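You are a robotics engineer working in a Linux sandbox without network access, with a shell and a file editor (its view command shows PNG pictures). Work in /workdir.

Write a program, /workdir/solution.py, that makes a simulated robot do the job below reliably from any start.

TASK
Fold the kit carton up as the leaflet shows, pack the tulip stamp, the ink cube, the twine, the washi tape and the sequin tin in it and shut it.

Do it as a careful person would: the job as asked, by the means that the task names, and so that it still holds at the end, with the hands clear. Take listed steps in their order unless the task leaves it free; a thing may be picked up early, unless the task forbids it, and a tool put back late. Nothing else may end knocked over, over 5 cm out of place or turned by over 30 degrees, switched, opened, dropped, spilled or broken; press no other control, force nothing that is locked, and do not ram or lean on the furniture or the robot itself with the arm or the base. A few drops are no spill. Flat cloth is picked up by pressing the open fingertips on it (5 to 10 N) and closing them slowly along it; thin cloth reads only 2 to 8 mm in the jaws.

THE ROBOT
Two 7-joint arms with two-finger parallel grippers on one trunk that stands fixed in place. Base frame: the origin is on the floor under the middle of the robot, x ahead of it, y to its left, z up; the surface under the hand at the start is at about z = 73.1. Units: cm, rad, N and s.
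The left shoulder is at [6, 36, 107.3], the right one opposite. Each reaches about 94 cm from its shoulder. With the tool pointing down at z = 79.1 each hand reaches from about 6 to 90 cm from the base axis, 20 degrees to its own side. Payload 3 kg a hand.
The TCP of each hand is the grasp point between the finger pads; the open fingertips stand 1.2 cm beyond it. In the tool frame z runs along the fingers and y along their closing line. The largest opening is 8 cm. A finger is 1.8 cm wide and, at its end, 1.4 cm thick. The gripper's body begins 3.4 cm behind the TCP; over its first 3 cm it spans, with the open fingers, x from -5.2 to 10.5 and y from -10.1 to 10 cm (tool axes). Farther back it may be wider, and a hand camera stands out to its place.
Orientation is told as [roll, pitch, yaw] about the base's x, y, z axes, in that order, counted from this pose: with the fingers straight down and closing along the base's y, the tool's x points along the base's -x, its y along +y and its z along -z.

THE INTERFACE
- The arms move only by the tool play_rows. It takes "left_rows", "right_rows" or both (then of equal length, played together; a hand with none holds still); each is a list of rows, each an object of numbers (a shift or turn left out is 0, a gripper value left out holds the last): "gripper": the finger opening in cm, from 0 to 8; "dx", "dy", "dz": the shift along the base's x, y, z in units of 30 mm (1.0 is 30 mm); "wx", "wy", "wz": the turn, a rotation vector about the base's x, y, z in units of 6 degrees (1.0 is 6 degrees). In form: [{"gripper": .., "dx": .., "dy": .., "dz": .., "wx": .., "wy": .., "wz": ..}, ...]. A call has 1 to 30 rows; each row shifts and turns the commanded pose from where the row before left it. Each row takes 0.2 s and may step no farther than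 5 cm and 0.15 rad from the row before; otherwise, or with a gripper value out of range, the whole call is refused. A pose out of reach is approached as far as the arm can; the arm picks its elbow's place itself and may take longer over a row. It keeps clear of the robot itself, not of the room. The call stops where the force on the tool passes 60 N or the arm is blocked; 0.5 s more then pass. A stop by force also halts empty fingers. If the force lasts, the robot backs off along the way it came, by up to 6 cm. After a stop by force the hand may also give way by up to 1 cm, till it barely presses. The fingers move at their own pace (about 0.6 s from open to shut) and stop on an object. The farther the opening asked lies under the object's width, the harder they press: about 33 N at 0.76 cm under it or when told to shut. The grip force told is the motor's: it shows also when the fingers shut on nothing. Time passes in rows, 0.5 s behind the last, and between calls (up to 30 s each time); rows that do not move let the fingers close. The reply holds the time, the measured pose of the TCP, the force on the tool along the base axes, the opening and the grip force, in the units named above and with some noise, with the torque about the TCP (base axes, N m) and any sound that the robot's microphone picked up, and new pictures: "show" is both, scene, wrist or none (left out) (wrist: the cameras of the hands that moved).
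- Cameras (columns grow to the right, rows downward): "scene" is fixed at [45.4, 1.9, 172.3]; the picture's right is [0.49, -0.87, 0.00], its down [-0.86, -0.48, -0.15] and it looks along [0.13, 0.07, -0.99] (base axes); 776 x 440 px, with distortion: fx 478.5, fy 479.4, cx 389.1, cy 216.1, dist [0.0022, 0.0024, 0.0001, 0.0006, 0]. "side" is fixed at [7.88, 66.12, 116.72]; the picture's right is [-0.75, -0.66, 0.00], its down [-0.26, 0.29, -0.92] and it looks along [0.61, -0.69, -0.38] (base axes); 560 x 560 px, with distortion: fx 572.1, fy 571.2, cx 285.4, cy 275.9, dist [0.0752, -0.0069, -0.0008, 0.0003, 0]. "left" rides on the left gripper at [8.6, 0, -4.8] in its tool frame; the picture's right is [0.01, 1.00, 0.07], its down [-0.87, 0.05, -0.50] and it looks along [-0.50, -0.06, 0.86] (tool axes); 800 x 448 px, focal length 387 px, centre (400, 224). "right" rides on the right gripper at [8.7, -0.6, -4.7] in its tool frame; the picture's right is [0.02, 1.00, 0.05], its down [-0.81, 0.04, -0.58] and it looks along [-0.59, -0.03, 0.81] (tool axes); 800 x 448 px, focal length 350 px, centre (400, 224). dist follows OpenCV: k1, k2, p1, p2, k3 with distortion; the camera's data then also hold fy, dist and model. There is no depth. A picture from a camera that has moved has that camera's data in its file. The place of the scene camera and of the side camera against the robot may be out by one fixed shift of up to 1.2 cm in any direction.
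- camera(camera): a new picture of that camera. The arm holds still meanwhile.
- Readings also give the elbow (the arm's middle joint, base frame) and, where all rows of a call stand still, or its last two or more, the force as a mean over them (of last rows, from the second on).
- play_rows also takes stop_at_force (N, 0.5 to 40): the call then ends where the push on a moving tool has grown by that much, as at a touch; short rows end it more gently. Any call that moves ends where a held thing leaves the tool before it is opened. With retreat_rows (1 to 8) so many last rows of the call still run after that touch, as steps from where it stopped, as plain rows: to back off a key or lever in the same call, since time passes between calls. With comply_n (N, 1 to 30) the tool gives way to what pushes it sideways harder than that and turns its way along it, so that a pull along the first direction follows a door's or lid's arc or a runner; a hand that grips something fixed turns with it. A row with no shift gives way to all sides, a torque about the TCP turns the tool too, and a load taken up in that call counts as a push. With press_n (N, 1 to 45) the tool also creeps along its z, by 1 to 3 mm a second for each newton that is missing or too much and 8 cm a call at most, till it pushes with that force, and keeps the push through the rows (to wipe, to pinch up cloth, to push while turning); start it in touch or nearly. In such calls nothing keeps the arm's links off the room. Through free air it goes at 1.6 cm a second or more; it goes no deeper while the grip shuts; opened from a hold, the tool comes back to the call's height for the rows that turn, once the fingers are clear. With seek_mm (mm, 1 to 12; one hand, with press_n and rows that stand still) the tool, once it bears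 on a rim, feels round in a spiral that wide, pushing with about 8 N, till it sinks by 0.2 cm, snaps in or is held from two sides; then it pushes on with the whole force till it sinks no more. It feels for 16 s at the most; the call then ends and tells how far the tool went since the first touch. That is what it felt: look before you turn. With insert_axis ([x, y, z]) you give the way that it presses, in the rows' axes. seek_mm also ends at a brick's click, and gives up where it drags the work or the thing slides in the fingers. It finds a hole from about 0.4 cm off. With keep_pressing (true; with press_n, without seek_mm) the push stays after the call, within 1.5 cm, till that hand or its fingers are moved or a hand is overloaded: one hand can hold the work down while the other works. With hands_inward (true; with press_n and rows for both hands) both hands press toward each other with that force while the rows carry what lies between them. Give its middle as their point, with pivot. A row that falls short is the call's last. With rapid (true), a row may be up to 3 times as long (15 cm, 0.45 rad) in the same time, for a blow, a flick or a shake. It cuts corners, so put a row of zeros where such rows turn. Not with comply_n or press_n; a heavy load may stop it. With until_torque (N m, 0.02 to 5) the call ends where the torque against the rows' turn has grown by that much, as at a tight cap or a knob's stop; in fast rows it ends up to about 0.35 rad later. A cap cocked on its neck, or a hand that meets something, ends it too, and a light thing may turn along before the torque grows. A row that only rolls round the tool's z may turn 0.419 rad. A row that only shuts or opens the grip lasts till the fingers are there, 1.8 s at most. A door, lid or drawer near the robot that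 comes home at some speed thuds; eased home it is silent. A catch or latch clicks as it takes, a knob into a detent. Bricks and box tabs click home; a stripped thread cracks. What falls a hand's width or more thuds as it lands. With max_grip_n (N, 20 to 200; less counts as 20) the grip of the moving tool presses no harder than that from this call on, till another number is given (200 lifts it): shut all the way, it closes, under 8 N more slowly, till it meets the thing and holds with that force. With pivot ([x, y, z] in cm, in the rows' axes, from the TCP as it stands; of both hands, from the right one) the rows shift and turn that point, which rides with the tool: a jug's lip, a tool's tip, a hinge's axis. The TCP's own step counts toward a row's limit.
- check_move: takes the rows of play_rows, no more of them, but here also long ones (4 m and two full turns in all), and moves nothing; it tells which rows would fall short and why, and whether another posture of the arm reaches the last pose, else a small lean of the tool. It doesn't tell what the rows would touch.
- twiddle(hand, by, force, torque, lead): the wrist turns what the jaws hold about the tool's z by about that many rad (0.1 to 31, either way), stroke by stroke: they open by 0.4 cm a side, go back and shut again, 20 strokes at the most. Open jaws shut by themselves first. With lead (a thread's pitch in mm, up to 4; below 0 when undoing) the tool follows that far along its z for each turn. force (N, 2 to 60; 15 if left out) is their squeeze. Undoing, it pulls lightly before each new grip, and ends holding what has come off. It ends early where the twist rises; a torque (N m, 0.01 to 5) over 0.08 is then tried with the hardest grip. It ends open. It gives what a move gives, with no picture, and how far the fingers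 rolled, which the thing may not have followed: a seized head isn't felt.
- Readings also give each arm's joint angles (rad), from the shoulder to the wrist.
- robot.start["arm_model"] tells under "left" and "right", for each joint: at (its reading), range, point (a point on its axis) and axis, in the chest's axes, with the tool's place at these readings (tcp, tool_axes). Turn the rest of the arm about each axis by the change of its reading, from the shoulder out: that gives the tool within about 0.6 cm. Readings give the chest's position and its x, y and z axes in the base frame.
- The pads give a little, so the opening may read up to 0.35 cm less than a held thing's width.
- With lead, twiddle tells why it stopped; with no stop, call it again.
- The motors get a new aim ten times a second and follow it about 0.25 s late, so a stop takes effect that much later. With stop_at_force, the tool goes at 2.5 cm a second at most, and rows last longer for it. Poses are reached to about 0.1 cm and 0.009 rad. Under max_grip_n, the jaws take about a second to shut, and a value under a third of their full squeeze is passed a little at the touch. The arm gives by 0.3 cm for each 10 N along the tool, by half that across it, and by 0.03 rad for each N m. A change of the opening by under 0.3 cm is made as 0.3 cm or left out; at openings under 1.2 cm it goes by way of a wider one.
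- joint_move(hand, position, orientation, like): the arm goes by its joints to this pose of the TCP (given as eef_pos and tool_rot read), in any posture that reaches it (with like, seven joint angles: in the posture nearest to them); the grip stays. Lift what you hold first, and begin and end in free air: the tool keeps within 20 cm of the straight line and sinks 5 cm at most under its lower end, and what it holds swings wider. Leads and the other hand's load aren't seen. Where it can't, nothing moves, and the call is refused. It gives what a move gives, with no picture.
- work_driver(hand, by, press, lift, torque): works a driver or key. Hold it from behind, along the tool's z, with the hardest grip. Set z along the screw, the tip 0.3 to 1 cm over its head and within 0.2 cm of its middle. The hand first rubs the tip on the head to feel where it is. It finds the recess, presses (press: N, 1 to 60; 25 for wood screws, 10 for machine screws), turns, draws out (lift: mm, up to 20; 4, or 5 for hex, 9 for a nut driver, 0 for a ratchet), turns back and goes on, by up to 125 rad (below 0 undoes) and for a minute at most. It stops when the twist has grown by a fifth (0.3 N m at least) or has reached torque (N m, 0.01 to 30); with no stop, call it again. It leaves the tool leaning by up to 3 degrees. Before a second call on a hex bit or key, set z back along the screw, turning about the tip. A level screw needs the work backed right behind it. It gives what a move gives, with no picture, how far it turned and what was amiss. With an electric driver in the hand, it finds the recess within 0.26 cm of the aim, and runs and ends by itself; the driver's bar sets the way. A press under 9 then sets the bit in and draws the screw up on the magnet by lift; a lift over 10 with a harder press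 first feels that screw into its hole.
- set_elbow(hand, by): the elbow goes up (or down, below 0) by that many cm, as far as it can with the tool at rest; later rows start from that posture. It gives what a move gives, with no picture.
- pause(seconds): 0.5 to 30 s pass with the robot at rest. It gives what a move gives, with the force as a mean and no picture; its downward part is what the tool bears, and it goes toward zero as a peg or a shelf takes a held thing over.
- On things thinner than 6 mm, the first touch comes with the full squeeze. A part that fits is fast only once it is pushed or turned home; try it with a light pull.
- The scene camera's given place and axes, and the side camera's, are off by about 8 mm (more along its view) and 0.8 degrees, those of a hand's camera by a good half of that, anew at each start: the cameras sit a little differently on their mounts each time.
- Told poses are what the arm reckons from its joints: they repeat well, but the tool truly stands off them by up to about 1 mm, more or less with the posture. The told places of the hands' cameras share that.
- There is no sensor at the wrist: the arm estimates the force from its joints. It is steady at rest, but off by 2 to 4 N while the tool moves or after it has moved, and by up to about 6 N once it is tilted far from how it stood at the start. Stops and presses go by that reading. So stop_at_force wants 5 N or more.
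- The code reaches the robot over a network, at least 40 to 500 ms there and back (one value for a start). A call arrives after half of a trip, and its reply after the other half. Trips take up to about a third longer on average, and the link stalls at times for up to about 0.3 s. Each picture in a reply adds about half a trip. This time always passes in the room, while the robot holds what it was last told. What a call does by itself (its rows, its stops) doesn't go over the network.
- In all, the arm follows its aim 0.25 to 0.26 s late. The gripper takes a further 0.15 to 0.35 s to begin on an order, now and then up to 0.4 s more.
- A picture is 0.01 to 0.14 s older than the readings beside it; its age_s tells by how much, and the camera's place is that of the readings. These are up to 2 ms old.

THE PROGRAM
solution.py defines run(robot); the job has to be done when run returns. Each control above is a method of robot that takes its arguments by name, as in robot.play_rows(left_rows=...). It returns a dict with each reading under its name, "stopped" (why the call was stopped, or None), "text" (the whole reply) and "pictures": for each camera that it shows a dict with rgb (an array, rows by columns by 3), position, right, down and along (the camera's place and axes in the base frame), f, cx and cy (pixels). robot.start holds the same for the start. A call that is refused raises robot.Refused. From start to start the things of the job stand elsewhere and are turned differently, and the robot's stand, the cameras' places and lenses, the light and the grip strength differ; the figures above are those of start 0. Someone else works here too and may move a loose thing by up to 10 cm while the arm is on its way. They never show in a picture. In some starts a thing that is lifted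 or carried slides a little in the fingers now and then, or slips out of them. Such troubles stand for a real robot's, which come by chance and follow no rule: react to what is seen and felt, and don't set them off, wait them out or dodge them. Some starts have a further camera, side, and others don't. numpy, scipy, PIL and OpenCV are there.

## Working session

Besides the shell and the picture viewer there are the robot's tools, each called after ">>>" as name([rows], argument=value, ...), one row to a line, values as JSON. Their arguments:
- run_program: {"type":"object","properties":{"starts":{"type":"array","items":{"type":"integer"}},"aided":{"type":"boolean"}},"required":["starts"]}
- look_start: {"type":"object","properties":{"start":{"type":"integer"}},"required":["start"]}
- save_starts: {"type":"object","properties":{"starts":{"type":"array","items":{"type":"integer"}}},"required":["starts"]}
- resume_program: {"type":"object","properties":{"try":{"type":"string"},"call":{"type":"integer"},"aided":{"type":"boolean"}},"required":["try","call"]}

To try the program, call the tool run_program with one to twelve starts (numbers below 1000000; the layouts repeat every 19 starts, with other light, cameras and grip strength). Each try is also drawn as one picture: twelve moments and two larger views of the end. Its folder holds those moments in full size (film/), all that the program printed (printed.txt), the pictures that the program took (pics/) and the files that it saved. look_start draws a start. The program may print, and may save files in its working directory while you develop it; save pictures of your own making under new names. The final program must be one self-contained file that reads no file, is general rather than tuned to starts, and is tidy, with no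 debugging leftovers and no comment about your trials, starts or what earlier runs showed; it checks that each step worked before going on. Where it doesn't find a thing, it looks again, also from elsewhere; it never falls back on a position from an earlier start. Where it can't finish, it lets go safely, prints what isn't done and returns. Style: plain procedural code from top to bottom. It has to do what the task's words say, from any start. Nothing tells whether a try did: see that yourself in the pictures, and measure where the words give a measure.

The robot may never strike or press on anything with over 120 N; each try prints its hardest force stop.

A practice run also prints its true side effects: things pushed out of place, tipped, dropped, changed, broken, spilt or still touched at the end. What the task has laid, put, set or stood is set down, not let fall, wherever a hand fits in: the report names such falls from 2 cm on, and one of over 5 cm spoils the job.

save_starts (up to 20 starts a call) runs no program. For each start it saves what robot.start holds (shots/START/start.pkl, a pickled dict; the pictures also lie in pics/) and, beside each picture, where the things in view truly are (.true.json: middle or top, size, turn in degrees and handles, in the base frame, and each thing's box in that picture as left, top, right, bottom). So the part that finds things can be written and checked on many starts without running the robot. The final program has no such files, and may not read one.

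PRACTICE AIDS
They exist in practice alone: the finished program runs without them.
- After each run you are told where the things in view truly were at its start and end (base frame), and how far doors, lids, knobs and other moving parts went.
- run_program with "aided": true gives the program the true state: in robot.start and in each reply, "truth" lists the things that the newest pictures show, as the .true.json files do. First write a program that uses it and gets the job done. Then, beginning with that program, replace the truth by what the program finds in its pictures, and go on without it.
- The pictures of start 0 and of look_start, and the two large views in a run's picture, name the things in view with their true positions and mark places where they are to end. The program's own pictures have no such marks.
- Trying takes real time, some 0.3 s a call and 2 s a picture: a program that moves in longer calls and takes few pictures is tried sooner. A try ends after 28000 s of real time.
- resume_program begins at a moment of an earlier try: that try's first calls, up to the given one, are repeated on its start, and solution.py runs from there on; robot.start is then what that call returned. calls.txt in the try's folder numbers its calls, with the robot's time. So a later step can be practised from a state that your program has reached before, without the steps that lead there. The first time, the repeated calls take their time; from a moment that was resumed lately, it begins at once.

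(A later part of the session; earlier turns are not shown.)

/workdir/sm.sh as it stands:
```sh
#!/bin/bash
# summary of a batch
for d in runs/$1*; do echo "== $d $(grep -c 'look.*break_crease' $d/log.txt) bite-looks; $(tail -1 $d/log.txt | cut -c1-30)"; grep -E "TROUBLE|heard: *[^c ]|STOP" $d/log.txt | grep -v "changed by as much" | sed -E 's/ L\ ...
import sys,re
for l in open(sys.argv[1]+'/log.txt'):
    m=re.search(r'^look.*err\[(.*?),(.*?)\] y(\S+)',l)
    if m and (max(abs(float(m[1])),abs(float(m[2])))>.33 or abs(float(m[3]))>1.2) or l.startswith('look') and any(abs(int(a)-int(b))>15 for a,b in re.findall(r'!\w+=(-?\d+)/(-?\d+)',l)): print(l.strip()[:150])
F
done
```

>>> run_program(starts=[54,58,59,60,68], aided=true)

```text
start 54: the program ran to its end; ended at 1132 s after 403 calls; force stops 2, the hardest at 62 N; side effects: none; picture: runs/053_start54/film.png
truly, at the start (base frame, cm): kit carton middle [61.0, 16.9, 72.5], turned -171.0 degrees; tulip stamp middle [79.0, -2.0, 73.3], turned -132.0 degrees; kit carton inside top [61.0, 16.7, 72.6], turned -171.0 degrees; ink cube middle [77.2, 16.4, 73.3], turned -179.0 degrees; twine middle [78.2, 25.9, 73.3], turned -143.0 degrees; washi tape middle [84.1, -16.2, 73.2], turned -7.0 degrees; sequin tin middle [77.2, 32.3, 73.2], turned -99.0 degrees; model window wall middle [65.7, -30.7, 78.8], turned 34.0 degrees; model clock wall middle [71.6, -33.4, 78.8], turned 34.0 degrees; kit carton lid flap middle [66.2, -14.8, 72.5], turned to 0.0 degrees (shut 90.0, open 0.0); kit carton right lid wing middle [55.0, -6.6, 72.5], turned to 0.0 degrees (shut 90.0, open 0.0); kit carton right front ear middle [48.6, 26.3, 72.5], turned to -0.0 degrees (shut 90.0, open 0.0); kit carton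 lid middle [64.5, -4.7, 72.5], turned to 0.1 degrees (shut 90.0, open 0.0); model tulip middle [60.1, -41.0, 76.0], turned -56.0 degrees; wall rack middle [65.0, -34.2, 73.7], turned -56.0 degrees; kit carton inner wall middle [58.2, 33.6, 72.5], turned to -0.0 degrees (shut 90.0, open 0.0)
truly, at the end (base frame, cm): kit carton middle [54.9, 1.4, 72.5], turned 4.0 degrees; tulip stamp middle [48.0, -31.8, 73.3], turned 137.0 degrees; kit carton inside top [54.9, 1.5, 72.6], turned 4.0 degrees; ink cube middle [80.5, 45.3, 73.3], turned 138.0 degrees; twine middle [68.5, 44.4, 73.3], turned -127.0 degrees; washi tape middle [84.1, -16.2, 73.2], turned -7.0 degrees; sequin tin middle [74.6, 45.1, 73.2], turned -55.0 degrees; kit carton lid middle [53.4, 23.2, 72.5], turned to 0.0 degrees (shut 90.0, open 0.0); kit carton right front ear middle [61.2, -6.4, 75.5], turned to 93.7 degrees (shut 90.0, open 0.0); kit carton left front ear middle [49.7, -7.1, 75.5], turned to 94.4 degrees (shut 90.0, open 0.0); kit carton back wall middle [54.1, 12.6, 72.5], turned to -0.1 degrees (shut 90.0, open 0.0); kit carton left back ear middle [48.5, 9.3, 75.5], turned to 88.5 degrees (shut 90.0, open 0.0); kit carton inner wall middle [55.7, -9.2, 73.1], turned to 28.4 degrees (shut 90.0, open 0.0); kit carton front wall middle [55.7, -9.8, 72.9], turned to 9.0 degrees (shut 90.0, open 0.0); kit carton right back ear middle [60.2, 10.0, 75.5], turned to 92.0 degrees (shut 90.0, open 0.0); kit carton wall top middle [55.9, -12.0, 73.4], turned to 151.2 degrees (shut 90.0, open 0.0)
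truly, parts that move: kit carton lid flap turns from 90 (shut) to 0 (open) degrees: 0 at the start, 0 to 0.2 on the way, 0.2 at the end; kit carton right lid wing turns from 90 (shut) to 0 (open) degrees: 0 at the start, 0 to 0.1 on the way, 0.1 at the end; kit carton right front ear turns from 90 (shut) to 0 (open) degrees: -0 at the start, -58.3 to 161 on the way, 93.7 at the end; kit carton lid turns from 90 (shut) to 0 (open) degrees: 0.1 at the start, -0 to 0.3 on the way, 0 at the end; kit carton inner wall turns from 90 (shut) to 0 (open) degrees: -0 at the start, -14.7 to 84.1 on the way, 28.4 at the end; kit carton left lid wing turns from 90 (shut) to 0 (open) degrees: 0 at the start, 0 to 0.1 on the way, 0.1 at the end; kit carton right back ear turns from 90 (shut) to 0 (open) degrees: -0 at the start, -58.3 to 154.8 on the way, 92 at the end; kit carton wall top turns from 90 (shut) to 0 (open) degrees: -0 at the start, -0 to 152.1 on the way, 151.2 at the end
lock_front: stopped in row 2 (right hand): the force on the tool passed its limit at 60 N (the readings are from after the stop); the commanded pose is now the measured one
lock_front: stopped in row 10 (right hand): the force on the tool passed its limit at 62 N (the readings are from after the stop); the commanded pose is now the measured one
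lock_front: the front stands at only 14 degrees

start 58: the program ran to its end; ended at 931 s after 328 calls; force stops 0; side effects: none; picture: runs/053_start58/film.png
truly, at the start (base frame, cm): kit carton middle [62.2, -19.7, 72.1], turned 13.0 degrees; tulip stamp middle [77.9, 14.4, 73.0], turned 2.0 degrees; kit carton inside top [62.1, -19.6, 72.3], turned 13.0 degrees; ink cube middle [81.3, 9.1, 73.0], turned -80.0 degrees; twine middle [84.5, -4.1, 73.0], turned 84.0 degrees; washi tape middle [70.6, 22.1, 73.0], turned -152.0 degrees; sequin tin middle [81.3, -21.0, 72.9], turned 105.0 degrees; kit carton left side middle [51.7, -22.1, 72.1], turned to -0.0 degrees (shut 90.0, open 0.0); kit carton left front ear middle [54.2, -33.0, 72.1], turned to -0.0 degrees (shut 90.0, open 0.0); kit carton front wall middle [64.6, -30.7, 72.1], turned to -0.0 degrees (shut 90.0, open 0.0); kit carton wall top middle [65.2, -33.5, 72.1], turned to -0.0 degrees (shut 90.0, open 0.0); model window wall middle [72.6, -43.1, 78.2], turned 26.0 degrees; kit carton inner wall middle [65.8, -36.3, 72.1], turned to -0.0 degrees (shut 90.0, open 0.0); kit carton right side middle [72.6, -17.4, 72.1], turned to -0.0 degrees (shut 90.0, open 0.0); kit carton right front ear middle [75.0, -28.4, 72.1], turned to -0.0 degrees (shut 90.0, open 0.0); kit carton left back ear middle [49.3, -11.1, 72.1], turned to 0.0 degrees (shut 90.0, open 0.0)
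truly, at the end (base frame, cm): kit carton middle [58.5, -3.8, 73.5], turned 1.0 degrees; tulip stamp middle [79.5, 15.0, 73.0], turned -14.0 degrees; kit carton inside top [58.5, -3.6, 73.6], turned 1.0 degrees; ink cube middle [81.3, 9.1, 73.0], turned -80.0 degrees; twine middle [84.5, -4.1, 73.0], turned 84.0 degrees; washi tape middle [79.6, 22.6, 73.0], turned -136.0 degrees; sequin tin middle [81.3, -21.0, 72.9], turned 105.0 degrees; kit carton lid middle [58.2, 17.3, 72.1], turned to 30.7 degrees (shut 90.0, open 0.0); kit carton back wall middle [58.3, 7.0, 73.4], turned to -39.4 degrees (shut 90.0, open 0.0); kit carton left back ear middle [53.0, 4.0, 77.3], turned to 89.3 degrees (shut 90.0, open 0.0); kit carton right back ear middle [63.8, 4.1, 77.4], turned to 89.6 degrees (shut 90.0, open 0.0); kit carton right front ear middle [64.2, -11.3, 75.1], turned to 111.1 degrees (shut 90.0, open 0.0); kit carton left front ear middle [53.1, -11.4, 75.0], turned to 112.0 degrees (shut 90.0, open 0.0); kit carton inner wall middle [58.6, -14.4, 72.7], turned to 41.7 degrees (shut 90.0, open 0.0); kit carton left lid wing middle [48.5, 17.5, 72.2], turned to 0.2 degrees (shut 90.0, open 0.0); kit carton front wall middle [58.6, -14.9, 72.3], turned to 11.8 degrees (shut 90.0, open 0.0)
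truly, parts that move: kit carton left side turns from 90 (shut) to 0 (open) degrees: -0 at the start, -0 to 153.2 on the way, 89.9 at the end; kit carton left front ear turns from 90 (shut) to 0 (open) degrees: -0 at the start, -53.5 to 154.9 on the way, 112 at the end; kit carton front wall turns from 90 (shut) to 0 (open) degrees: -0 at the start, -0 to 91.7 on the way, 11.8 at the end; kit carton wall top turns from 90 (shut) to 0 (open) degrees: -0 at the start, -0 to 155.3 on the way, 138.4 at the end; kit carton inner wall turns from 90 (shut) to 0 (open) degrees: -0 at the start, -35.8 to 106.1 on the way, 41.7 at the end; kit carton right side turns from 90 (shut) to 0 (open) degrees: -0 at the start, -0 to 148.2 on the way, 88.5 at the end; kit carton right front ear turns from 90 (shut) to 0 (open) degrees: -0 at the start, -33.9 to 152.6 on the way, 111.1 at the end; kit carton left back ear turns from 90 (shut) to 0 (open) degrees: 0 at the start, -53.4 to 151.1 on the way, 89.3 at the end
lock_front: the front stands at only 54 degrees
lock_front: the front stands at only 40 degrees
lock_front: the front stands at only 47 degrees

start 59: the program ran to its end; ended at 1019 s after 332 calls; force stops 2, the hardest at 66 N; side effects: kit box inner is still touched; kit box back is still touched; kit box lid is still touched; picture: runs/053_start59/film.png
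truly, at the start (base frame, cm): kit carton middle [51.3, -2.3, 73.1], turned -19.0 degrees; tulip stamp middle [73.6, 17.0, 74.1], turned -160.0 degrees; kit carton inside top [51.4, -2.1, 73.3], turned -19.0 degrees; ink cube middle [67.4, -32.6, 73.9], turned 95.0 degrees; twine middle [71.8, 8.3, 73.9], turned -176.0 degrees; washi tape middle [74.2, -10.6, 73.8], turned 41.0 degrees; sequin tin middle [83.4, 19.0, 73.8], turned -121.0 degrees; kit carton left lid wing middle [49.6, 21.9, 73.1], turned to 0.0 degrees (shut 90.0, open 0.0); kit carton lid middle [58.6, 18.4, 73.1], turned to 0.0 degrees (shut 90.0, open 0.0); kit carton lid flap middle [62.0, 28.1, 73.1], turned to 0.0 degrees (shut 90.0, open 0.0); model window wall middle [64.6, -45.5, 79.1], turned 9.0 degrees; kit carton back wall middle [55.1, 8.3, 73.1], turned to -0.0 degrees (shut 90.0, open 0.0); kit carton left back ear middle [45.0, 11.8, 73.1], turned to 0.0 degrees (shut 90.0, open 0.0); kit carton right lid wing middle [67.9, 15.5, 73.1], turned to -0.0 degrees (shut 90.0, open 0.0); kit carton right front ear middle [57.7, -16.4, 73.1], turned to 0.0 degrees (shut 90.0, open 0.0); kit carton right back ear middle [65.1, 4.7, 73.1], turned to 0.0 degrees (shut 90.0, open 0.0)
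truly, at the end (base frame, cm): kit carton middle [52.1, -7.2, 73.1], turned 0.0 degrees; tulip stamp middle [77.3, 22.5, 74.0], turned -120.0 degrees; kit carton inside top [52.1, -7.0, 73.3], turned 0.0 degrees; ink cube middle [76.5, -34.5, 73.9], turned -149.0 degrees; twine middle [83.4, 26.3, 73.9], turned 124.0 degrees; washi tape middle [73.6, -1.7, 73.8], turned 41.0 degrees; sequin tin middle [83.4, 19.0, 73.8], turned -121.0 degrees; kit carton inner wall middle [52.1, -16.0, 78.1], turned to 3.0 degrees (shut 90.0, open 0.0); kit carton lid middle [52.1, 14.7, 73.1], turned to 0.0 degrees (shut 90.0, open 0.0); kit carton wall top middle [52.1, -18.7, 77.2], turned to 108.8 degrees (shut 90.0, open 0.0); kit carton front wall middle [52.1, -17.5, 75.1], turned to 52.0 degrees (shut 90.0, open 0.0); kit carton right front ear middle [57.4, -15.0, 75.7], turned to 101.2 degrees (shut 90.0, open 0.0); kit carton left front ear middle [46.8, -14.9, 75.7], turned to 102.1 degrees (shut 90.0, open 0.0); kit carton back wall middle [52.1, 4.0, 73.1], turned to -0.0 degrees (shut 90.0, open 0.0); kit carton left lid wing middle [42.4, 15.0, 73.1], turned to 0.1 degrees (shut 90.0, open 0.0); kit carton right lid wing middle [61.7, 15.1, 73.1], turned to 0.1 degrees (shut 90.0, open 0.0)
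truly, parts that move: kit carton left lid wing turns from 90 (shut) to 0 (open) degrees: 0 at the start, 0 to 0.1 on the way, 0.1 at the end; kit carton lid turns from 90 (shut) to 0 (open) degrees: 0 at the start, 0 to 0.3 on the way, 0 at the end; kit carton lid flap turns from 90 (shut) to 0 (open) degrees: 0 at the start, 0 to 0 on the way, 0 at the end; kit carton back wall turns from 90 (shut) to 0 (open) degrees: -0 at the start, -0.3 to 0.4 on the way, -0 at the end; kit carton left back ear turns from 90 (shut) to 0 (open) degrees: 0 at the start, -62.6 to 151.3 on the way, 89.4 at the end; kit carton right lid wing turns from 90 (shut) to 0 (open) degrees: -0 at the start, -0 to 0.1 on the way, 0.1 at the end; kit carton right front ear turns from 90 (shut) to 0 (open) degrees: 0 at the start, -60 to 152 on the way, 101.2 at the end; kit carton right back ear turns from 90 (shut) to 0 (open) degrees: 0 at the start, -62.4 to 151.2 on the way, 88.8 at the end
lock_front: the front stands at only 54 degrees
lock_front: stopped in row 10 (right hand): the force on the tool passed its limit at 62 N (the readings are from after the stop); the commanded pose is now the measured one
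lock_front: stopped in row 8 (right hand): the force on the tool passed its limit at 66 N (the readings are from after the stop); the commanded pose is now the measured one

start 60: the program ran to its end; ended at 800 s after 304 calls; force stops 1, the hardest at 64 N; side effects: none; picture: runs/053_start60/film.png
truly, at the start (base frame, cm): kit carton middle [52.2, 5.3, 72.6], turned 34.0 degrees; tulip stamp middle [75.9, -4.9, 73.4], turned -139.0 degrees; kit carton inside top [52.1, 5.5, 72.7], turned 34.0 degrees; ink cube middle [72.2, -26.0, 73.4], turned -66.0 degrees; twine middle [65.0, -19.2, 73.4], turned -146.0 degrees; washi tape middle [75.8, 11.5, 73.4], turned 99.0 degrees; sequin tin middle [77.9, 19.6, 73.3], turned 152.0 degrees; kit carton inner wall middle [61.6, -8.8, 72.6], turned to 0.0 degrees (shut 90.0, open 0.0); kit carton left front ear middle [49.5, -10.0, 72.6], turned to 0.0 degrees (shut 90.0, open 0.0); kit carton wall top middle [60.0, -6.5, 72.6], turned to 0.0 degrees (shut 90.0, open 0.0); kit carton front wall middle [58.4, -4.0, 72.6], turned to 0.0 degrees (shut 90.0, open 0.0); model window wall middle [63.6, -42.4, 78.6], turned -10.0 degrees; kit carton left side middle [43.3, -0.6, 72.6], turned to -0.0 degrees (shut 90.0, open 0.0); kit carton right front ear middle [67.4, 1.8, 72.6], turned to -0.0 degrees (shut 90.0, open 0.0); model tulip middle [52.9, -45.8, 75.9], turned -100.0 degrees; kit carton right back ear middle [55.0, 20.5, 72.6], turned to -0.0 degrees (shut 90.0, open 0.0)
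truly, at the end (base frame, cm): kit carton middle [54.0, 7.1, 72.6], turned 3.0 degrees; tulip stamp middle [74.5, 4.4, 73.4], turned -139.0 degrees; kit carton inside top [54.0, 7.3, 72.7], turned 3.0 degrees; ink cube middle [72.2, -26.0, 73.4], turned -66.0 degrees; twine middle [64.4, -26.6, 73.4], turned 139.0 degrees; washi tape middle [75.8, 11.5, 73.4], turned 99.0 degrees; sequin tin middle [77.9, 19.6, 73.3], turned 152.0 degrees; kit carton lid middle [52.7, 29.0, 72.6], turned to 0.0 degrees (shut 90.0, open 0.0); kit carton left front ear middle [48.6, -1.6, 75.7], turned to 89.9 degrees (shut 90.0, open 0.0); kit carton right front ear middle [60.3, -0.8, 75.7], turned to 90.8 degrees (shut 90.0, open 0.0); kit carton back wall middle [53.3, 18.3, 72.6], turned to -0.0 degrees (shut 90.0, open 0.0); kit carton inner wall middle [54.6, -3.5, 73.3], turned to 43.7 degrees (shut 90.0, open 0.0); kit carton left back ear middle [47.6, 15.1, 75.7], turned to 89.2 degrees (shut 90.0, open 0.0); kit carton wall top middle [54.8, -6.3, 73.6], turned to 137.4 degrees (shut 90.0, open 0.0); kit carton front wall middle [54.6, -4.1, 73.0], turned to 9.9 degrees (shut 90.0, open 0.0); kit carton right back ear middle [59.4, 15.7, 75.7], turned to 90.6 degrees (shut 90.0, open 0.0)
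truly, parts that move: kit carton inner wall turns from 90 (shut) to 0 (open) degrees: 0 at the start, -9 to 120.7 on the way, 43.7 at the end; kit carton left front ear turns from 90 (shut) to 0 (open) degrees: 0 at the start, -49.1 to 151.6 on the way, 89.9 at the end; kit carton wall top turns from 90 (shut) to 0 (open) degrees: 0 at the start, 0 to 141.3 on the way, 137.4 at the end; kit carton front wall turns from 90 (shut) to 0 (open) degrees: 0 at the start, 0 to 91.4 on the way, 9.9 at the end; kit carton left side turns from 90 (shut) to 0 (open) degrees: -0 at the start, -0 to 152 on the way, 88.5 at the end; kit carton right front ear turns from 90 (shut) to 0 (open) degrees: -0 at the start, -60.5 to 151.7 on the way, 90.8 at the end; kit carton right back ear turns from 90 (shut) to 0 (open) degrees: -0 at the start, -61.4 to 152.8 on the way, 90.6 at the end; kit carton lid flap turns from 90 (shut) to 0 (open) degrees: -0 at the start, -0 to -0 on the way, 0 at the end
lock_front: the front stands at only 48 degrees
lock_front: stopped in row 12 (right hand): the force on the tool passed its limit at 64 N (the readings are from after the stop); the commanded pose is now the measured one
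lock_front: the front stands at only 8 degrees

start 68: the program ran to its end; ended at 785 s after 216 calls; force stops 0; side effects: none; picture: runs/053_start68/film.png
truly, at the start (base frame, cm): kit carton middle [62.0, -15.3, 73.3], turned -22.0 degrees; tulip stamp middle [76.5, 23.5, 74.1], turned 86.0 degrees; kit carton inside top [62.0, -15.1, 73.4], turned -22.0 degrees; ink cube middle [87.9, 4.9, 74.1], turned -126.0 degrees; twine middle [79.3, -13.0, 74.2], turned -74.0 degrees; washi tape middle [75.9, -34.9, 74.0], turned -101.0 degrees; sequin tin middle [74.4, -26.8, 74.1], turned 152.0 degrees; model window wall middle [67.7, -42.4, 79.2], turned -19.0 degrees; model tulip middle [56.7, -44.1, 76.6], turned -109.0 degrees; kit carton wall top middle [56.7, -28.4, 73.3], turned to 0.0 degrees (shut 90.0, open 0.0); kit carton inner wall middle [55.6, -31.0, 73.3], turned to 0.0 degrees (shut 90.0, open 0.0); kit carton front wall middle [57.7, -25.7, 73.3], turned to 0.0 degrees (shut 90.0, open 0.0); kit carton left lid wing middle [61.3, 9.0, 73.3], turned to 0.0 degrees (shut 90.0, open 0.0); kit carton right front ear middle [67.7, -29.7, 73.3], turned to 0.0 degrees (shut 90.0, open 0.0); model clock wall middle [69.1, -48.3, 79.2], turned -19.0 degrees; kit carton lid flap middle [74.0, 14.6, 73.3], turned to -0.0 degrees (shut 90.0, open 0.0)
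truly, at the end (base frame, cm): kit carton middle [62.0, -15.3, 73.3], turned -22.0 degrees; tulip stamp middle [71.2, 36.5, 74.1], turned 89.0 degrees; kit carton inside top [62.0, -15.1, 73.4], turned -22.0 degrees; ink cube middle [87.9, 4.9, 74.1], turned -126.0 degrees; twine middle [79.3, -13.0, 74.2], turned -74.0 degrees; washi tape middle [75.9, -34.9, 74.0], turned -101.0 degrees; sequin tin middle [74.4, -26.8, 74.1], turned 152.0 degrees; model tulip middle [56.7, -44.1, 76.6], turned -109.0 degrees; model desk top middle [48.7, -61.8, 73.6], turned -69.0 degrees; model drawer unit middle [56.9, -60.9, 76.0], turned -66.0 degrees; model window wall middle [67.7, -42.4, 79.2], turned -19.0 degrees; model clock wall middle [69.1, -48.3, 79.2], turned -19.0 degrees; wall rack middle [64.7, -43.9, 74.4], turned -109.0 degrees; model book chest middle [48.5, -77.3, 74.8], turned -70.0 degrees; kit carton inner wall middle [55.6, -31.0, 73.3], turned to -0.0 degrees (shut 90.0, open 0.0); kit carton wall top middle [56.7, -28.4, 73.3], turned to 0.0 degrees (shut 90.0, open 0.0)
truly, parts that move: kit carton wall top turns from 90 (shut) to 0 (open) degrees: 0 at the start, 0 to 0 on the way, 0 at the end; kit carton inner wall turns from 90 (shut) to 0 (open) degrees: 0 at the start, 0 to 0 on the way, -0 at the end; kit carton front wall turns from 90 (shut) to 0 (open) degrees: 0 at the start, 0 to 0 on the way, 0 at the end; kit carton left lid wing turns from 90 (shut) to 0 (open) degrees: 0 at the start, 0 to 0 on the way, -0 at the end; kit carton right front ear turns from 90 (shut) to 0 (open) degrees: 0 at the start, 0 to 0 on the way, 0 at the end; kit carton lid flap turns from 90 (shut) to 0 (open) degrees: -0 at the start, -0 to -0 on the way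, -0 at the end; kit carton left front ear turns from 90 (shut) to 0 (open) degrees: 0 at the start, 0 to 0 on the way, 0 at the end; kit carton left back ear turns from 90 (shut) to 0 (open) degrees: -0 at the start, -0 to -0 on the way, 0 at the end
lay_out: the tulip stamp was not gripped
lay_out: the ink cube was not seen clearly
lay_out: the ink cube was not seen clearly
```

```bash
cd /workdir; ./sm.sh 053
```

```text
== runs/053_start54 6 bite-looks; TROUBLE n404 the front stands 
  n352 t993 lock_front:1079 STOP:row 2 (right hand): the force on the tool passed its limit at 60 N (the readings are from
TROUBLE n352 stopped in row 2 (right hand): the force on the tool passed its limit at 60 N (the readings are from after the stop); the commanded pose is now the me
  n374 t1053 lock_front:1075 STOP:row 10 (right hand): the force on the tool passed its limit at 62 N (the readings are fro
TROUBLE n374 stopped in row 10 (right hand): the force on the tool passed its limit at 62 N (the readings are from after the stop); the commanded pose is now the m
TROUBLE n404 the front stands at only 14 degrees
look n362 lock_front seen210 err[0.12,0.16] y-0.0 ns=91 fs=92 fro=48 !top=24/57 !inn=-2/46
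look n366 lock_front seen219 err[0.13,-0.00] y-0.0 !top=22/57 !inn=-1/46
look n385 lock_front seen166 err[0.18,-0.14] y0.1 !top=23/71
look n389 lock_front seen184 err[0.28,-0.07] y0.2 ns=86 !top=24/71
look n404 require seen146 err[-0.06,0.02] y-0.4 fs=79 fbe=96 fro=14 !top=86/151 !inn=95/28
== runs/053_start58 6 bite-looks; TROUBLE n329 the front stands 
TROUBLE n273 the front stands at only 54 degrees
TROUBLE n301 the front stands at only 40 degrees
TROUBLE n329 the front stands at only 47 degrees
look n273 require seen116 err[0.08,-0.02] y0.3 ns=92 fs=91 !top=82/53 !inn=98/59
look n282 lock_front seen121 err[0.08,-0.14] y0.4 !top=80/53 !inn=98/59
look n286 lock_front seen154 err[0.03,-0.22] y0.5 ns=85 !top=78/53 !inn=98/59
look n301 require seen104 err[-0.01,-0.38] y-0.9 ns=91 fs=83 !fro=40/27 top=83 !inn=98/6 !bac=0/-32 !lid=0/25
look n310 lock_front seen133 err[0.05,-0.26] y-0.6 fro=26 !inn=98/6 !bac=0/-32 !lid=0/25
look n314 lock_front seen135 err[0.07,-0.12] y-0.6 !inn=98/6 !bac=0/-32 !lid=0/25
look n329 require seen103 err[0.04,-0.57] y-0.4 !nfe=92/112 !ffe=93/111 !fro=47/12 !inn=98/42 !bac=0/-39 !lid=0/31
== runs/053_start59 6 bite-looks; TROUBLE n333 stopped in row 8 
TROUBLE n288 the front stands at only 54 degrees
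  n309 t948 lock_front:1075 STOP:row 10 (right hand): the force on the tool passed its limit at 62 N (the readings are fro
TROUBLE n309 stopped in row 10 (right hand): the force on the tool passed its limit at 62 N (the readings are from after the stop); the commanded pose is now the m
  n333 t1019 lock_front:1075 STOP:row 8 (right hand): the force on the tool passed its limit at 66 N (the readings are from
TROUBLE n333 stopped in row 8 (right hand): the force on the tool passed its limit at 66 N (the readings are from after the stop); the commanded pose is now the me
look n261 require seen172 err[-0.38,-0.01] y0.2 ns=89 fro=51 top=20 inn=8
look n288 require seen111 err[-0.04,-0.06] y0.1 !top=82/57 !inn=98/44
look n297 lock_front seen145 err[-0.07,0.01] y0.0 !top=80/57 !inn=98/44
look n301 lock_front seen144 err[-0.06,0.01] y0.0 !top=78/57 !inn=98/44
look n321 lock_front seen151 err[-0.14,0.06] y0.1 top=76 !inn=98/5
look n325 lock_front seen144 err[-0.16,0.05] y0.1 !inn=98/5
== runs/053_start60 6 bite-looks; TROUBLE n305 the front stands 
TROUBLE n254 the front stands at only 48 degrees
  n275 t728 lock_front:1075 STOP:row 12 (right hand): the force on the tool passed its limit at 64 N (the readings are fro
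TROUBLE n275 stopped in row 12 (right hand): the force on the tool passed its limit at 64 N (the readings are from after the stop); the commanded pose is now the m
TROUBLE n305 the front stands at only 8 degrees
look n85 break_crease seen68 err[-0.43,-0.12] y-0.7
look n254 require seen105 err[-0.09,-0.10] y-0.2 !top=83/30 !inn=98/67
look n263 lock_front seen138 err[-0.03,-0.01] y0.1 !top=81/30 !inn=98/67
look n267 lock_front seen153 err[-0.07,0.07] y0.1 !top=79/30 !inn=98/67
look n286 lock_front seen144 err[-0.13,-0.39] y0.2 top=76 !inn=98/8
look n290 lock_front seen155 err[0.08,-0.06] y0.4 fs=90 !inn=98/8
look n305 require seen93 err[0.09,0.14] y0.2 ns=74 fs=79 fro=8 !top=83/137 !inn=96/44
== runs/053_start68 0 bite-looks; TROUBLE n217 the ink cube was 
TROUBLE n46 the tulip stamp was not gripped
TROUBLE n147 the ink cube was not seen clearly
TROUBLE n217 the ink cube was not seen clearly
```

```bash
cd /workdir && wc -l dev/p[1-6].py && cat dev/p1.py dev/p2.py
```

```text
  273 dev/p1.py
   96 dev/p2.py
  238 dev/p3.py
  256 dev/p4.py
  377 dev/p5.py
   52 dev/p6.py
 1292 total
"""Fold the kit carton, pack the five craft things in it and shut it.

Lengths are in cm and angles in degrees. Unless said otherwise, places are in the carton's frame:
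the origin is on the table under the middle of the carton's floor, y points to the lid and z up.
"""
import re
from types import SimpleNamespace

import cv2
import numpy as np
from scipy.spatial import cKDTree
from scipy.spatial.transform import Rotation

X, Y, Z = np.eye(3)
HANDS = {'left': 1, 'right': -1}    # and the side of the robot that each is on
ENDS = {-1: 'near', 1: 'far'}       # the carton's sides along its x, as the robot sees them
DOWN = np.diag([-1., 1., -1.])      # the tool's axes with the fingers straight down
TIP = 1.18                          # from the TCP to the end of the fingers
CARD = .3                           # thickness of the card
WALL, LID, FLAP = 5.1, 16.28, 4.19  # lengths of the panels
FINE, COARSE = .15, .5              # pitches of the views from above
THING_HEIGHT = 1.95
THINGS = {'washi tape': ((4.4,), 1), 'ink cube': ((3.55, 3.55), 90), 'tulip stamp': ((3.6, 4.4), 180),
          'twine': ((3.8,), 1), 'sequin tin': ((4.5,), 1)}      # usual size of the top, and its symmetry

job = SimpleNamespace()             # the robot, its last reply and all that has been found out


class Trouble(Exception):
    """A step did not work."""


# ---------------------------------------------------------------- geometry

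def vec(*numbers):
    return np.array(numbers, float)


def cos_sin(angle):
    return np.cos(np.radians(angle)), np.sin(np.radians(angle))


def rot(turn):
    """The matrix of a rotation vector."""
    return cv2.Rodrigues(np.radians(turn))[0]


def wrap(angle, period=360):
    return (angle + period / 2) % period - period / 2


def grid(low, high, pitch):
    """Points of a plane, rows along x and columns along y."""
    return np.stack(np.meshgrid(*map(np.arange, low, high, (pitch, pitch)), indexing='ij'), -1)


def disc(radius):
    return cv2.getStructuringElement(cv2.MORPH_ELLIPSE, (2 * round(radius) + 1,) * 2)


def die_cut():
    """The flat blank: for each panel its parent, a point of its crease, the way it points and its outline."""
    def whole(half):
        return half + [(-x, y) for x, y in half[::-1]]
    panels = {
        'floor': (None, (0, 0), Y, whole([(8.17, -8.68), (8.17, 8.68)])),
        'front': ('floor', (0, -8.68), -Y, whole([(8.34, -8.68), (8.34, -13.78)])),
        'top': ('front', (0, -13.78), -Y, whole([(7.9, -13.78), (7.9, -14.44)])),
        'inner': ('top', (0, -14.44), -Y, whole([(7.9, -14.44), (7.6, -19.3)])),
        'back': ('floor', (0, 8.68), Y, whole([(8.17, 8.68), (8.17, 13.78)])),
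        'lid': ('back', (0, 13.78), Y, whole([(7.75, 13.78), (7.75, 30.06)])),
        'flap': ('lid', (0, 30.06), Y, whole([(7.1, 30.06), (5.95, 34.25)]))}
    side = [(8.17, -8.32), (13.27, -8.32), (13.27, 8.32), (8.17, 8.32)]
    ear = [(8.49, 8.32), (13.1, 8.32), (13.1, 12.3), (12.1, 14.2), (8.49, 14.2)]
    wing = [(7.75, 14.25), (9.2, 14.9), (10.3, 16), (11.2, 17.4), (11.9, 19.2), (11.9, 27.7), (7.75, 29.3)]
    tab = [(2.85, -19.3), (2.85, -19.6), (6.15, -19.6), (6.15, -19.3)]
    for name, s in (('near', -1), ('far', 1)):
        panels[name + ' side'] = ('floor', (s * 8.17, 0), s * X, vec(*side) * (s, 1))
        panels[name + ' front ear'] = (name + ' side', (0, -8.32), -Y, vec(*ear) * (s, -1))
        panels[name + ' back ear'] = (name + ' side', (0, 8.32), Y, vec(*ear) * (s, 1))
        panels[name + ' wing'] = ('lid', (s * 7.72, 0), s * X, vec(*wing) * (s, 1))
        panels[name + ' tab'] = ('inner', (0, -19.3), -Y, vec(*tab) * (s, 1))
    return panels


def rim(outline):
    """Points along an outline: on the card's lower face, on its upper face, and a little farther along."""
    corners = vec(*outline)
    here, ahead = [], []
    for a, b in zip(corners, np.roll(corners, -1, 0)):
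        points = np.linspace(a, b, int(np.linalg.norm(b - a) / .5) + 2)[:-1]
        here.append(points)
        ahead.append(points + .1 * (b - a) / np.linalg.norm(b - a))
    return np.stack([np.insert(np.vstack(p), 2, z, 1) for p, z in ((here, 0), (here, CARD), (ahead, 0))])


PLAN = grid((10, -75), (110, 75), COARSE)      # the cells of all maps, in the base frame
PANELS = die_cut()
RIMS = {name: rim(panel[3]) for name, panel in PANELS.items()}
CUTS = np.cumsum([points.shape[1] for points in RIMS.values()])[:-1]


def frame(state=None):
    """Origin and axes of the carton's frame in the base frame."""
    state = state or job.state
    return vec(state['x'], state['y'], state['z']), rot(state['yaw'] * Z)


def carton_rims(state):
    """The rims of all panels in the base frame, folded to the angles in state."""
    placed = {None: frame(state)}
    for name, (parent, crease, way, _) in PANELS.items():
        origin, axes = placed[parent]
        if state[name]:
            crease, fold = vec(*crease, CARD / 2), rot(state[name] * vec(way[1], -way[0], 0))
            origin, axes = origin + axes @ (crease - fold @ crease), axes @ fold
        placed[name] = origin, axes
    return np.concatenate([placed[name][0] + RIMS[name] @ placed[name][1].T for name in PANELS], 1)


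def fill_panels(shape, pixels):
    mask = np.zeros(shape[:2], np.uint8)
    for panel in np.split(pixels[:2], CUTS, 1):
        hull = cv2.convexHull(np.round(np.clip(panel, -9999, 9999) * 8).astype(np.int32).reshape(-1, 2))
        cv2.fillConvexPoly(mask, hull, 1, shift=3)
    return mask


def cells(points):
    """Column and row on the maps of points of the base frame."""
    return (points[..., :2] - PLAN[0, 0])[..., ::-1] / COARSE


def footprint(state):
    return fill_panels(PLAN.shape, cells(carton_rims(state)))


# ---------------------------------------------------------------- seeing the carton

def camera_pose(picture, state):
    """Place and axes of a picture's camera, with the error of its mount taken out."""
    error = vec(*[state[picture['name'], i] for i in range(6)])
    axes = np.column_stack([picture['right'], picture['down'], picture['along']])
    return picture['position'] + axes @ error[:3], axes @ rot(error[3:])


def project(picture, points, state=None):
    """Pixels of points of the base frame."""
    place, axes = camera_pose(picture, state or job.state)
    seen = (points - place) @ axes
    flat = seen[..., :2] / np.maximum(seen[..., 2:], 1)
    if 'dist' in picture:
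        k1, k2, p1, p2, k3 = picture['dist']
        r2 = np.minimum((flat ** 2).sum(-1, keepdims=True), 2)
        flat = flat * (1 + r2 * (k1 + r2 * (k2 + r2 * k3)) + 2 * flat @ vec([p2], [p1])) + r2 * vec(p2, p1)
    return flat * (picture['f'], picture.get('fy', picture['f'])) + (picture['cx'] - .5, picture['cy'] - .5)


def sample(image, pixels, outside=0):
    """An image's values at a list or a grid of pixels."""
    grid = np.clip(pixels, -9, 9999).astype(np.float32).reshape(-1, pixels.shape[-2], 2)
    values = cv2.remap(image, grid, None, cv2.INTER_LINEAR, borderValue=(outside,) * 4)
    return values.reshape(pixels.shape[:-1] + image.shape[2:])


def from_above(picture, points, height):
    """The picture's colours at these points, so high over the table; 0 where it doesn't show them."""
    rgb = picture['rgb']
    if picture['name'] in HANDS:
        rgb = rgb[:int(.72 * len(rgb))]     # the fingers fill the rest
    pixels = project(picture, np.insert(points, 2, job.state['z'] + height, -1))
    shown = ((pixels > 1) & (pixels < vec(*rgb.shape[1::-1]) - 2)).all(-1, keepdims=True)
    return sample(rgb.astype(np.float32), pixels) * shown


def warmth(rgb):
    """High on the card, low on the table, and in between on the robot."""
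    rgb = cv2.GaussianBlur(rgb.astype(np.float32), (0, 0), 1)
    return (rgb[..., 0] - rgb[..., 2]) / (rgb.sum(-1) + 30)


def silhouette(picture, state):
    return fill_panels(picture['rgb'].shape, project(picture, carton_rims(state), state))


def mark_card(picture):
    """Add to a picture where it shows card (1) or table (-1), and the edges between them with their normals."""
    tone = warmth(picture['rgb'])
    mask = silhouette(picture, job.state)
    around = cv2.dilate(mask, np.ones((61, 61), np.uint8)) > mask
    card = np.percentile(tone[mask > 0] if mask.any() else tone, 60)
    table = np.percentile(tone[around] if around.any() else tone, 25)
    tone = (tone - table) / np.clip(card - table, .12, .35) - .5
    inside = (tone > 0).astype(np.uint8)
    rows, columns = np.nonzero(inside - cv2.erode(inside, None))
    slope = np.column_stack([g[rows, columns] for g in np.gradient(tone)[::-1]])
    steep = np.linalg.norm(slope, axis=1, keepdims=True) + 1e-6
    normals = -slope / steep
    pixels = np.column_stack([columns, rows]) + normals * tone[rows, columns, None] / steep
    sharp = np.flatnonzero(steep[:, 0] > .08)[:30000]
    pixels, normals = np.vstack([pixels[sharp], (0, 0)]), np.vstack([normals[sharp], (0, 0)])
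    real = (sample(tone, pixels + 3 * normals) < -.2) & (sample(tone, pixels - 3 * normals) > .15)
    real[-1] = True
    picture['card'] = (tone > .2).astype(int) - (tone < -.3)
    picture['edges'] = cKDTree(np.hstack([pixels, 30 * normals])[real])


def match(picture, state, reach):
    """Pair the outline that state predicts with the edges seen within reach (cm) of it."""
    rims = carton_rims(state)
    pixels = project(picture, rims, state)
    mask = fill_panels(picture['rgb'].shape, pixels)
    along = pixels[2] - pixels[0]
    normals = along[:, ::-1] * (1, -1) / (np.linalg.norm(along, axis=1, keepdims=True) + 1e-9)
    index = np.tile(np.arange(len(normals)), 2)
    normals = np.vstack([normals, -normals])
    face = (((pixels[1] - pixels[0])[index] * normals).sum(1) > 0).astype(int)
    at = pixels[face, index]
    bare = (sample(mask, at + 2.5 * normals, 1) == 0) & (sample(mask, at + 6 * normals, 1) == 0)
    face, index, at, normals = face[bare], index[bare], at[bare], normals[bare]
    size = np.linalg.norm(rims[0, index] - picture['position'], axis=1) / picture['f']
    gap, nearest = picture['edges'].query(np.hstack([at, 30 * normals]))
    found = picture['edges'].data[nearest]
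    agree = (found[:, 2:] * normals).sum(1) > 25
    miss = np.linalg.norm(found[:, :2] - at, axis=1) / (reach / size + 1.5)
    across = ((found[:, :2] - at) * normals).sum(1) / (reach / size + 1)
    weight = agree * (miss < 2.5) * np.clip(1 - across ** 2, 0, 1)
    return face, index, found[:, :2], normals, weight


def fit(pictures, state, spread, reaches=(2, 2, 1, 1, .5, .5, .25, .15, .15)):
    """Move the entries of state named in spread (their uncertainty) until the outline fits the pictures.

    Gives the new state, and how many cm of the outline were seen where they belong.
    """
    for picture in pictures:
        if 'edges' not in picture:
            mark_card(picture)

    def moved(shift):
        return {**state, **{key: state[key] + s * spread[key] for key, s in zip(spread, shift)}}

    def errors(shift):
        trial = moved(shift)
        rims = carton_rims(trial)
        return np.concatenate([4 * shift] + [
            weight * ((project(picture, rims[face, index], trial) - found) * normals).sum(1)
            for picture, (face, index, found, normals, weight) in zip(pictures, pairs)])

    shift = np.zeros(len(spread))
    for reach in reaches:
        pairs = [match(picture, moved(shift), reach) for picture in pictures]
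        now = errors(shift)
        slopes = np.column_stack([(errors(shift + step) - now) / .01 for step in .01 * np.eye(len(shift))])
        shift -= np.linalg.lstsq(slopes, now, rcond=None)[0]
    seen = np.zeros(len(carton_rims(state)[0]))
    for _, index, _, _, weight in pairs:
        np.maximum.at(seen, index, weight)
    return moved(shift), seen.sum() / 2


def search(picture, yaws):
    """The carton's likeliest pose anywhere in a picture."""
    card = np.clip(warmth(from_above(picture, PLAN, 0)) / .1, -1, 1)
    row, column = np.array(card.shape) // 2
    best = -np.inf, None
    for yaw in yaws:
        shape = footprint({**job.state, 'x': PLAN[row, column, 0], 'y': PLAN[row, column, 1], 'yaw': yaw})
        score = cv2.filter2D(card, -1, 3. * shape - 2 * cv2.dilate(shape, disc(6)), borderType=cv2.BORDER_CONSTANT)
        if score.max() > best[0]:
            x, y = PLAN.reshape(-1, 2)[score.argmax()]
            best = score.max(), {**job.state, 'x': x, 'y': y, 'yaw': yaw}
    return best[1]


# ---------------------------------------------------------------- seeing the table and the things

def bare_table(picture, around):
    """The cells where a picture shows the smooth surface that most of the cells in around belong to."""
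    colours = from_above(picture, PLAN, 0)
    shown = colours[..., 1] > 0
    around = around & shown
    if around.sum() < 600:
        return around & False
    tones = cv2.medianBlur(np.log(colours + 15).astype(np.float32), 3)
    tint = np.dstack([np.diff(tones), tones[..., 1]])
    bluer = around & (tint[..., 1] >= np.median(tint[around, 1]))
    off = abs(tint - np.median(tint[bluer], 0))
    smooth = cv2.morphologyEx(tones, cv2.MORPH_GRADIENT, disc(1)).max(-1) < .17
    _, patches = cv2.connectedComponents(cv2.erode(np.uint8(smooth & shown & (off < (.25, .2, 1)).all(-1)), disc(1)))
    sure = np.bincount(patches[around & (off < (.08, .06, .3)).all(-1) & (patches > 0)], minlength=patches.max() + 1)
    return cv2.dilate(np.uint8(sure[patches] > 60), disc(2)) > 0


def map_table(pictures):
    """Find the table's front left corner, the bare places on and beside it, and the room to anything large."""
    carton = cv2.dilate(footprint(job.state), disc(2)) > 0
    around = cv2.dilate(footprint(job.state), disc(12 / COARSE)) > carton
    bare = np.any([bare_table(picture, around) for picture in pictures], 0)
    if bare.sum() < 500:
        raise Trouble('the table was not seen')
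    fits = []
    for yaw in np.arange(-25, 25, .5):
        inward = PLAN[bare] @ rot(yaw * Z)[:2, :2] * (1, -1)
        corner = np.percentile(inward, .2, axis=0)
        fits.append(((inward < corner + 1.5).sum(), yaw, tuple(corner)))
    _, yaw, corner = max(fits)
    axes = rot(yaw * Z)[:2, :2] * (1, -1)
    inward = PLAN @ axes - corner
    beside = (abs(inward - (15, -13)) < (13, 10)).all(-1) & ~carton
    bare |= np.any([bare_table(picture, beside) for picture in pictures], 0) & (inward[..., 1] < -1)
    job.bare = (bare | carton & (inward[..., 1] > 0)) & (inward[..., 0] > 0)
    covered = np.uint8(~bare & ~carton & (inward[..., 0] > 0))
    large = cv2.dilate(cv2.erode(covered, disc(3.5 / COARSE)), disc(5.5 / COARSE)) & covered
    job.room = (cv2.distanceTransform(1 - large, cv2.DIST_L2, 5) - cv2.distanceTransform(large, cv2.DIST_L2, 5)) * COARSE
    job.table = SimpleNamespace(corner=axes @ corner, axes=axes, yaw=yaw)


def edge_field(image, faint):
    """Strength and doubled direction of the edges in an image; steps well over faint all count alike."""
    down, right = np.gradient(cv2.GaussianBlur(image, (0, 0), .7).reshape(*image.shape[:2], -1), axis=(0, 1))
    field = np.dstack([(right ** 2 - down ** 2).sum(-1), (2 * right * down).sum(-1)])
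    return field / (np.linalg.norm(field, axis=-1, keepdims=True) + faint ** 2)


def top_face(size, yaw):
    """The edge field of a disc (one length) or of a rectangle (two lengths), summing to one."""
    points = grid((-3.3, -3.3), (3.4, 3.4), FINE) @ rot(yaw * Z)[:2, :2]
    beyond = np.linalg.norm(points, axis=-1) - size / 2 if len(size) == 1 else (abs(points) - size / 2).max(-1)
    field = edge_field(np.clip(.5 - beyond / FINE, 0, 1), 9)
    return (field / np.linalg.norm(field, axis=-1).sum()).astype(np.float32)


def spot_things(picture, low, high):
    """The things that a picture shows between two corners: each by the outline of its top and by its colours."""
    points = grid(low, high, FINE)
    colours = from_above(picture, points, THING_HEIGHT)
    tones = np.log(colours + 15)
    red, green, blue = np.moveaxis(tones, -1, 0)
    field = edge_field(tones, .05)

    def mean(values, radius):
        patch = disc(radius / FINE)
        return cv2.filter2D(values.astype(np.float32), -1, patch / patch.sum())

    scarlet = (red - green > .55) & (red - blue > .5)
    leafy = (green - red > .08) & (green - blue > .25)
    purple = (np.minimum(red, blue) - green > .1) & (red + blue - 2 * green > .55) & (red - blue < .4)
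    lettered = mean(np.linalg.norm(edge_field(tones, .1), axis=-1), 1.1)
    pale = np.clip((mean(green, 1.4) - cv2.erode(mean(green, .2), disc(2.7 / FINE))) / .3, 0, 1)
    cues = {'washi tape': mean(purple, 2.2) / .25,
            'ink cube': np.minimum(mean(scarlet, 2) / .08, mean(abs(red - blue) < .4, 1.4) / .4),
            'tulip stamp': np.minimum(mean(scarlet, 1.6) / .04, 4 * mean(red - blue > .3, 1.5) - 2),
            'twine': np.minimum(mean(leafy, 3) / .02 + .8, pale) * (lettered < .1),
            'sequin tin': pale * (lettered >= .1) * (mean(scarlet, 2) < .02)}
    allowed = (sample(job.room, cells(points)) > 0) & (mean(colours[..., 1] == 0, 2) < .01)
    found = {}
    for name, (size, symmetry) in THINGS.items():
        for scale in (.9, .95, 1, 1.05, 1.1):
            for yaw in np.arange(0, symmetry, 7.5):
                face = top_face(vec(*size) * scale, yaw)
                score = sum(cv2.filter2D(field[..., i], -1, face[..., i]) for i in (0, 1))
                score *= np.clip(cues[name], 0, 1) * allowed
                best = np.unravel_index(score.argmax(), score.shape)
                if score[best] > (found[name].score if name in found else .45):
                    found[name] = SimpleNamespace(at=points[best], yaw=yaw, size=vec(*size) * scale, score=score[best])
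        if name in found and found[name].score > .7:
            allowed &= np.linalg.norm(points - found[name].at, axis=-1) > 2.5
    return found
```

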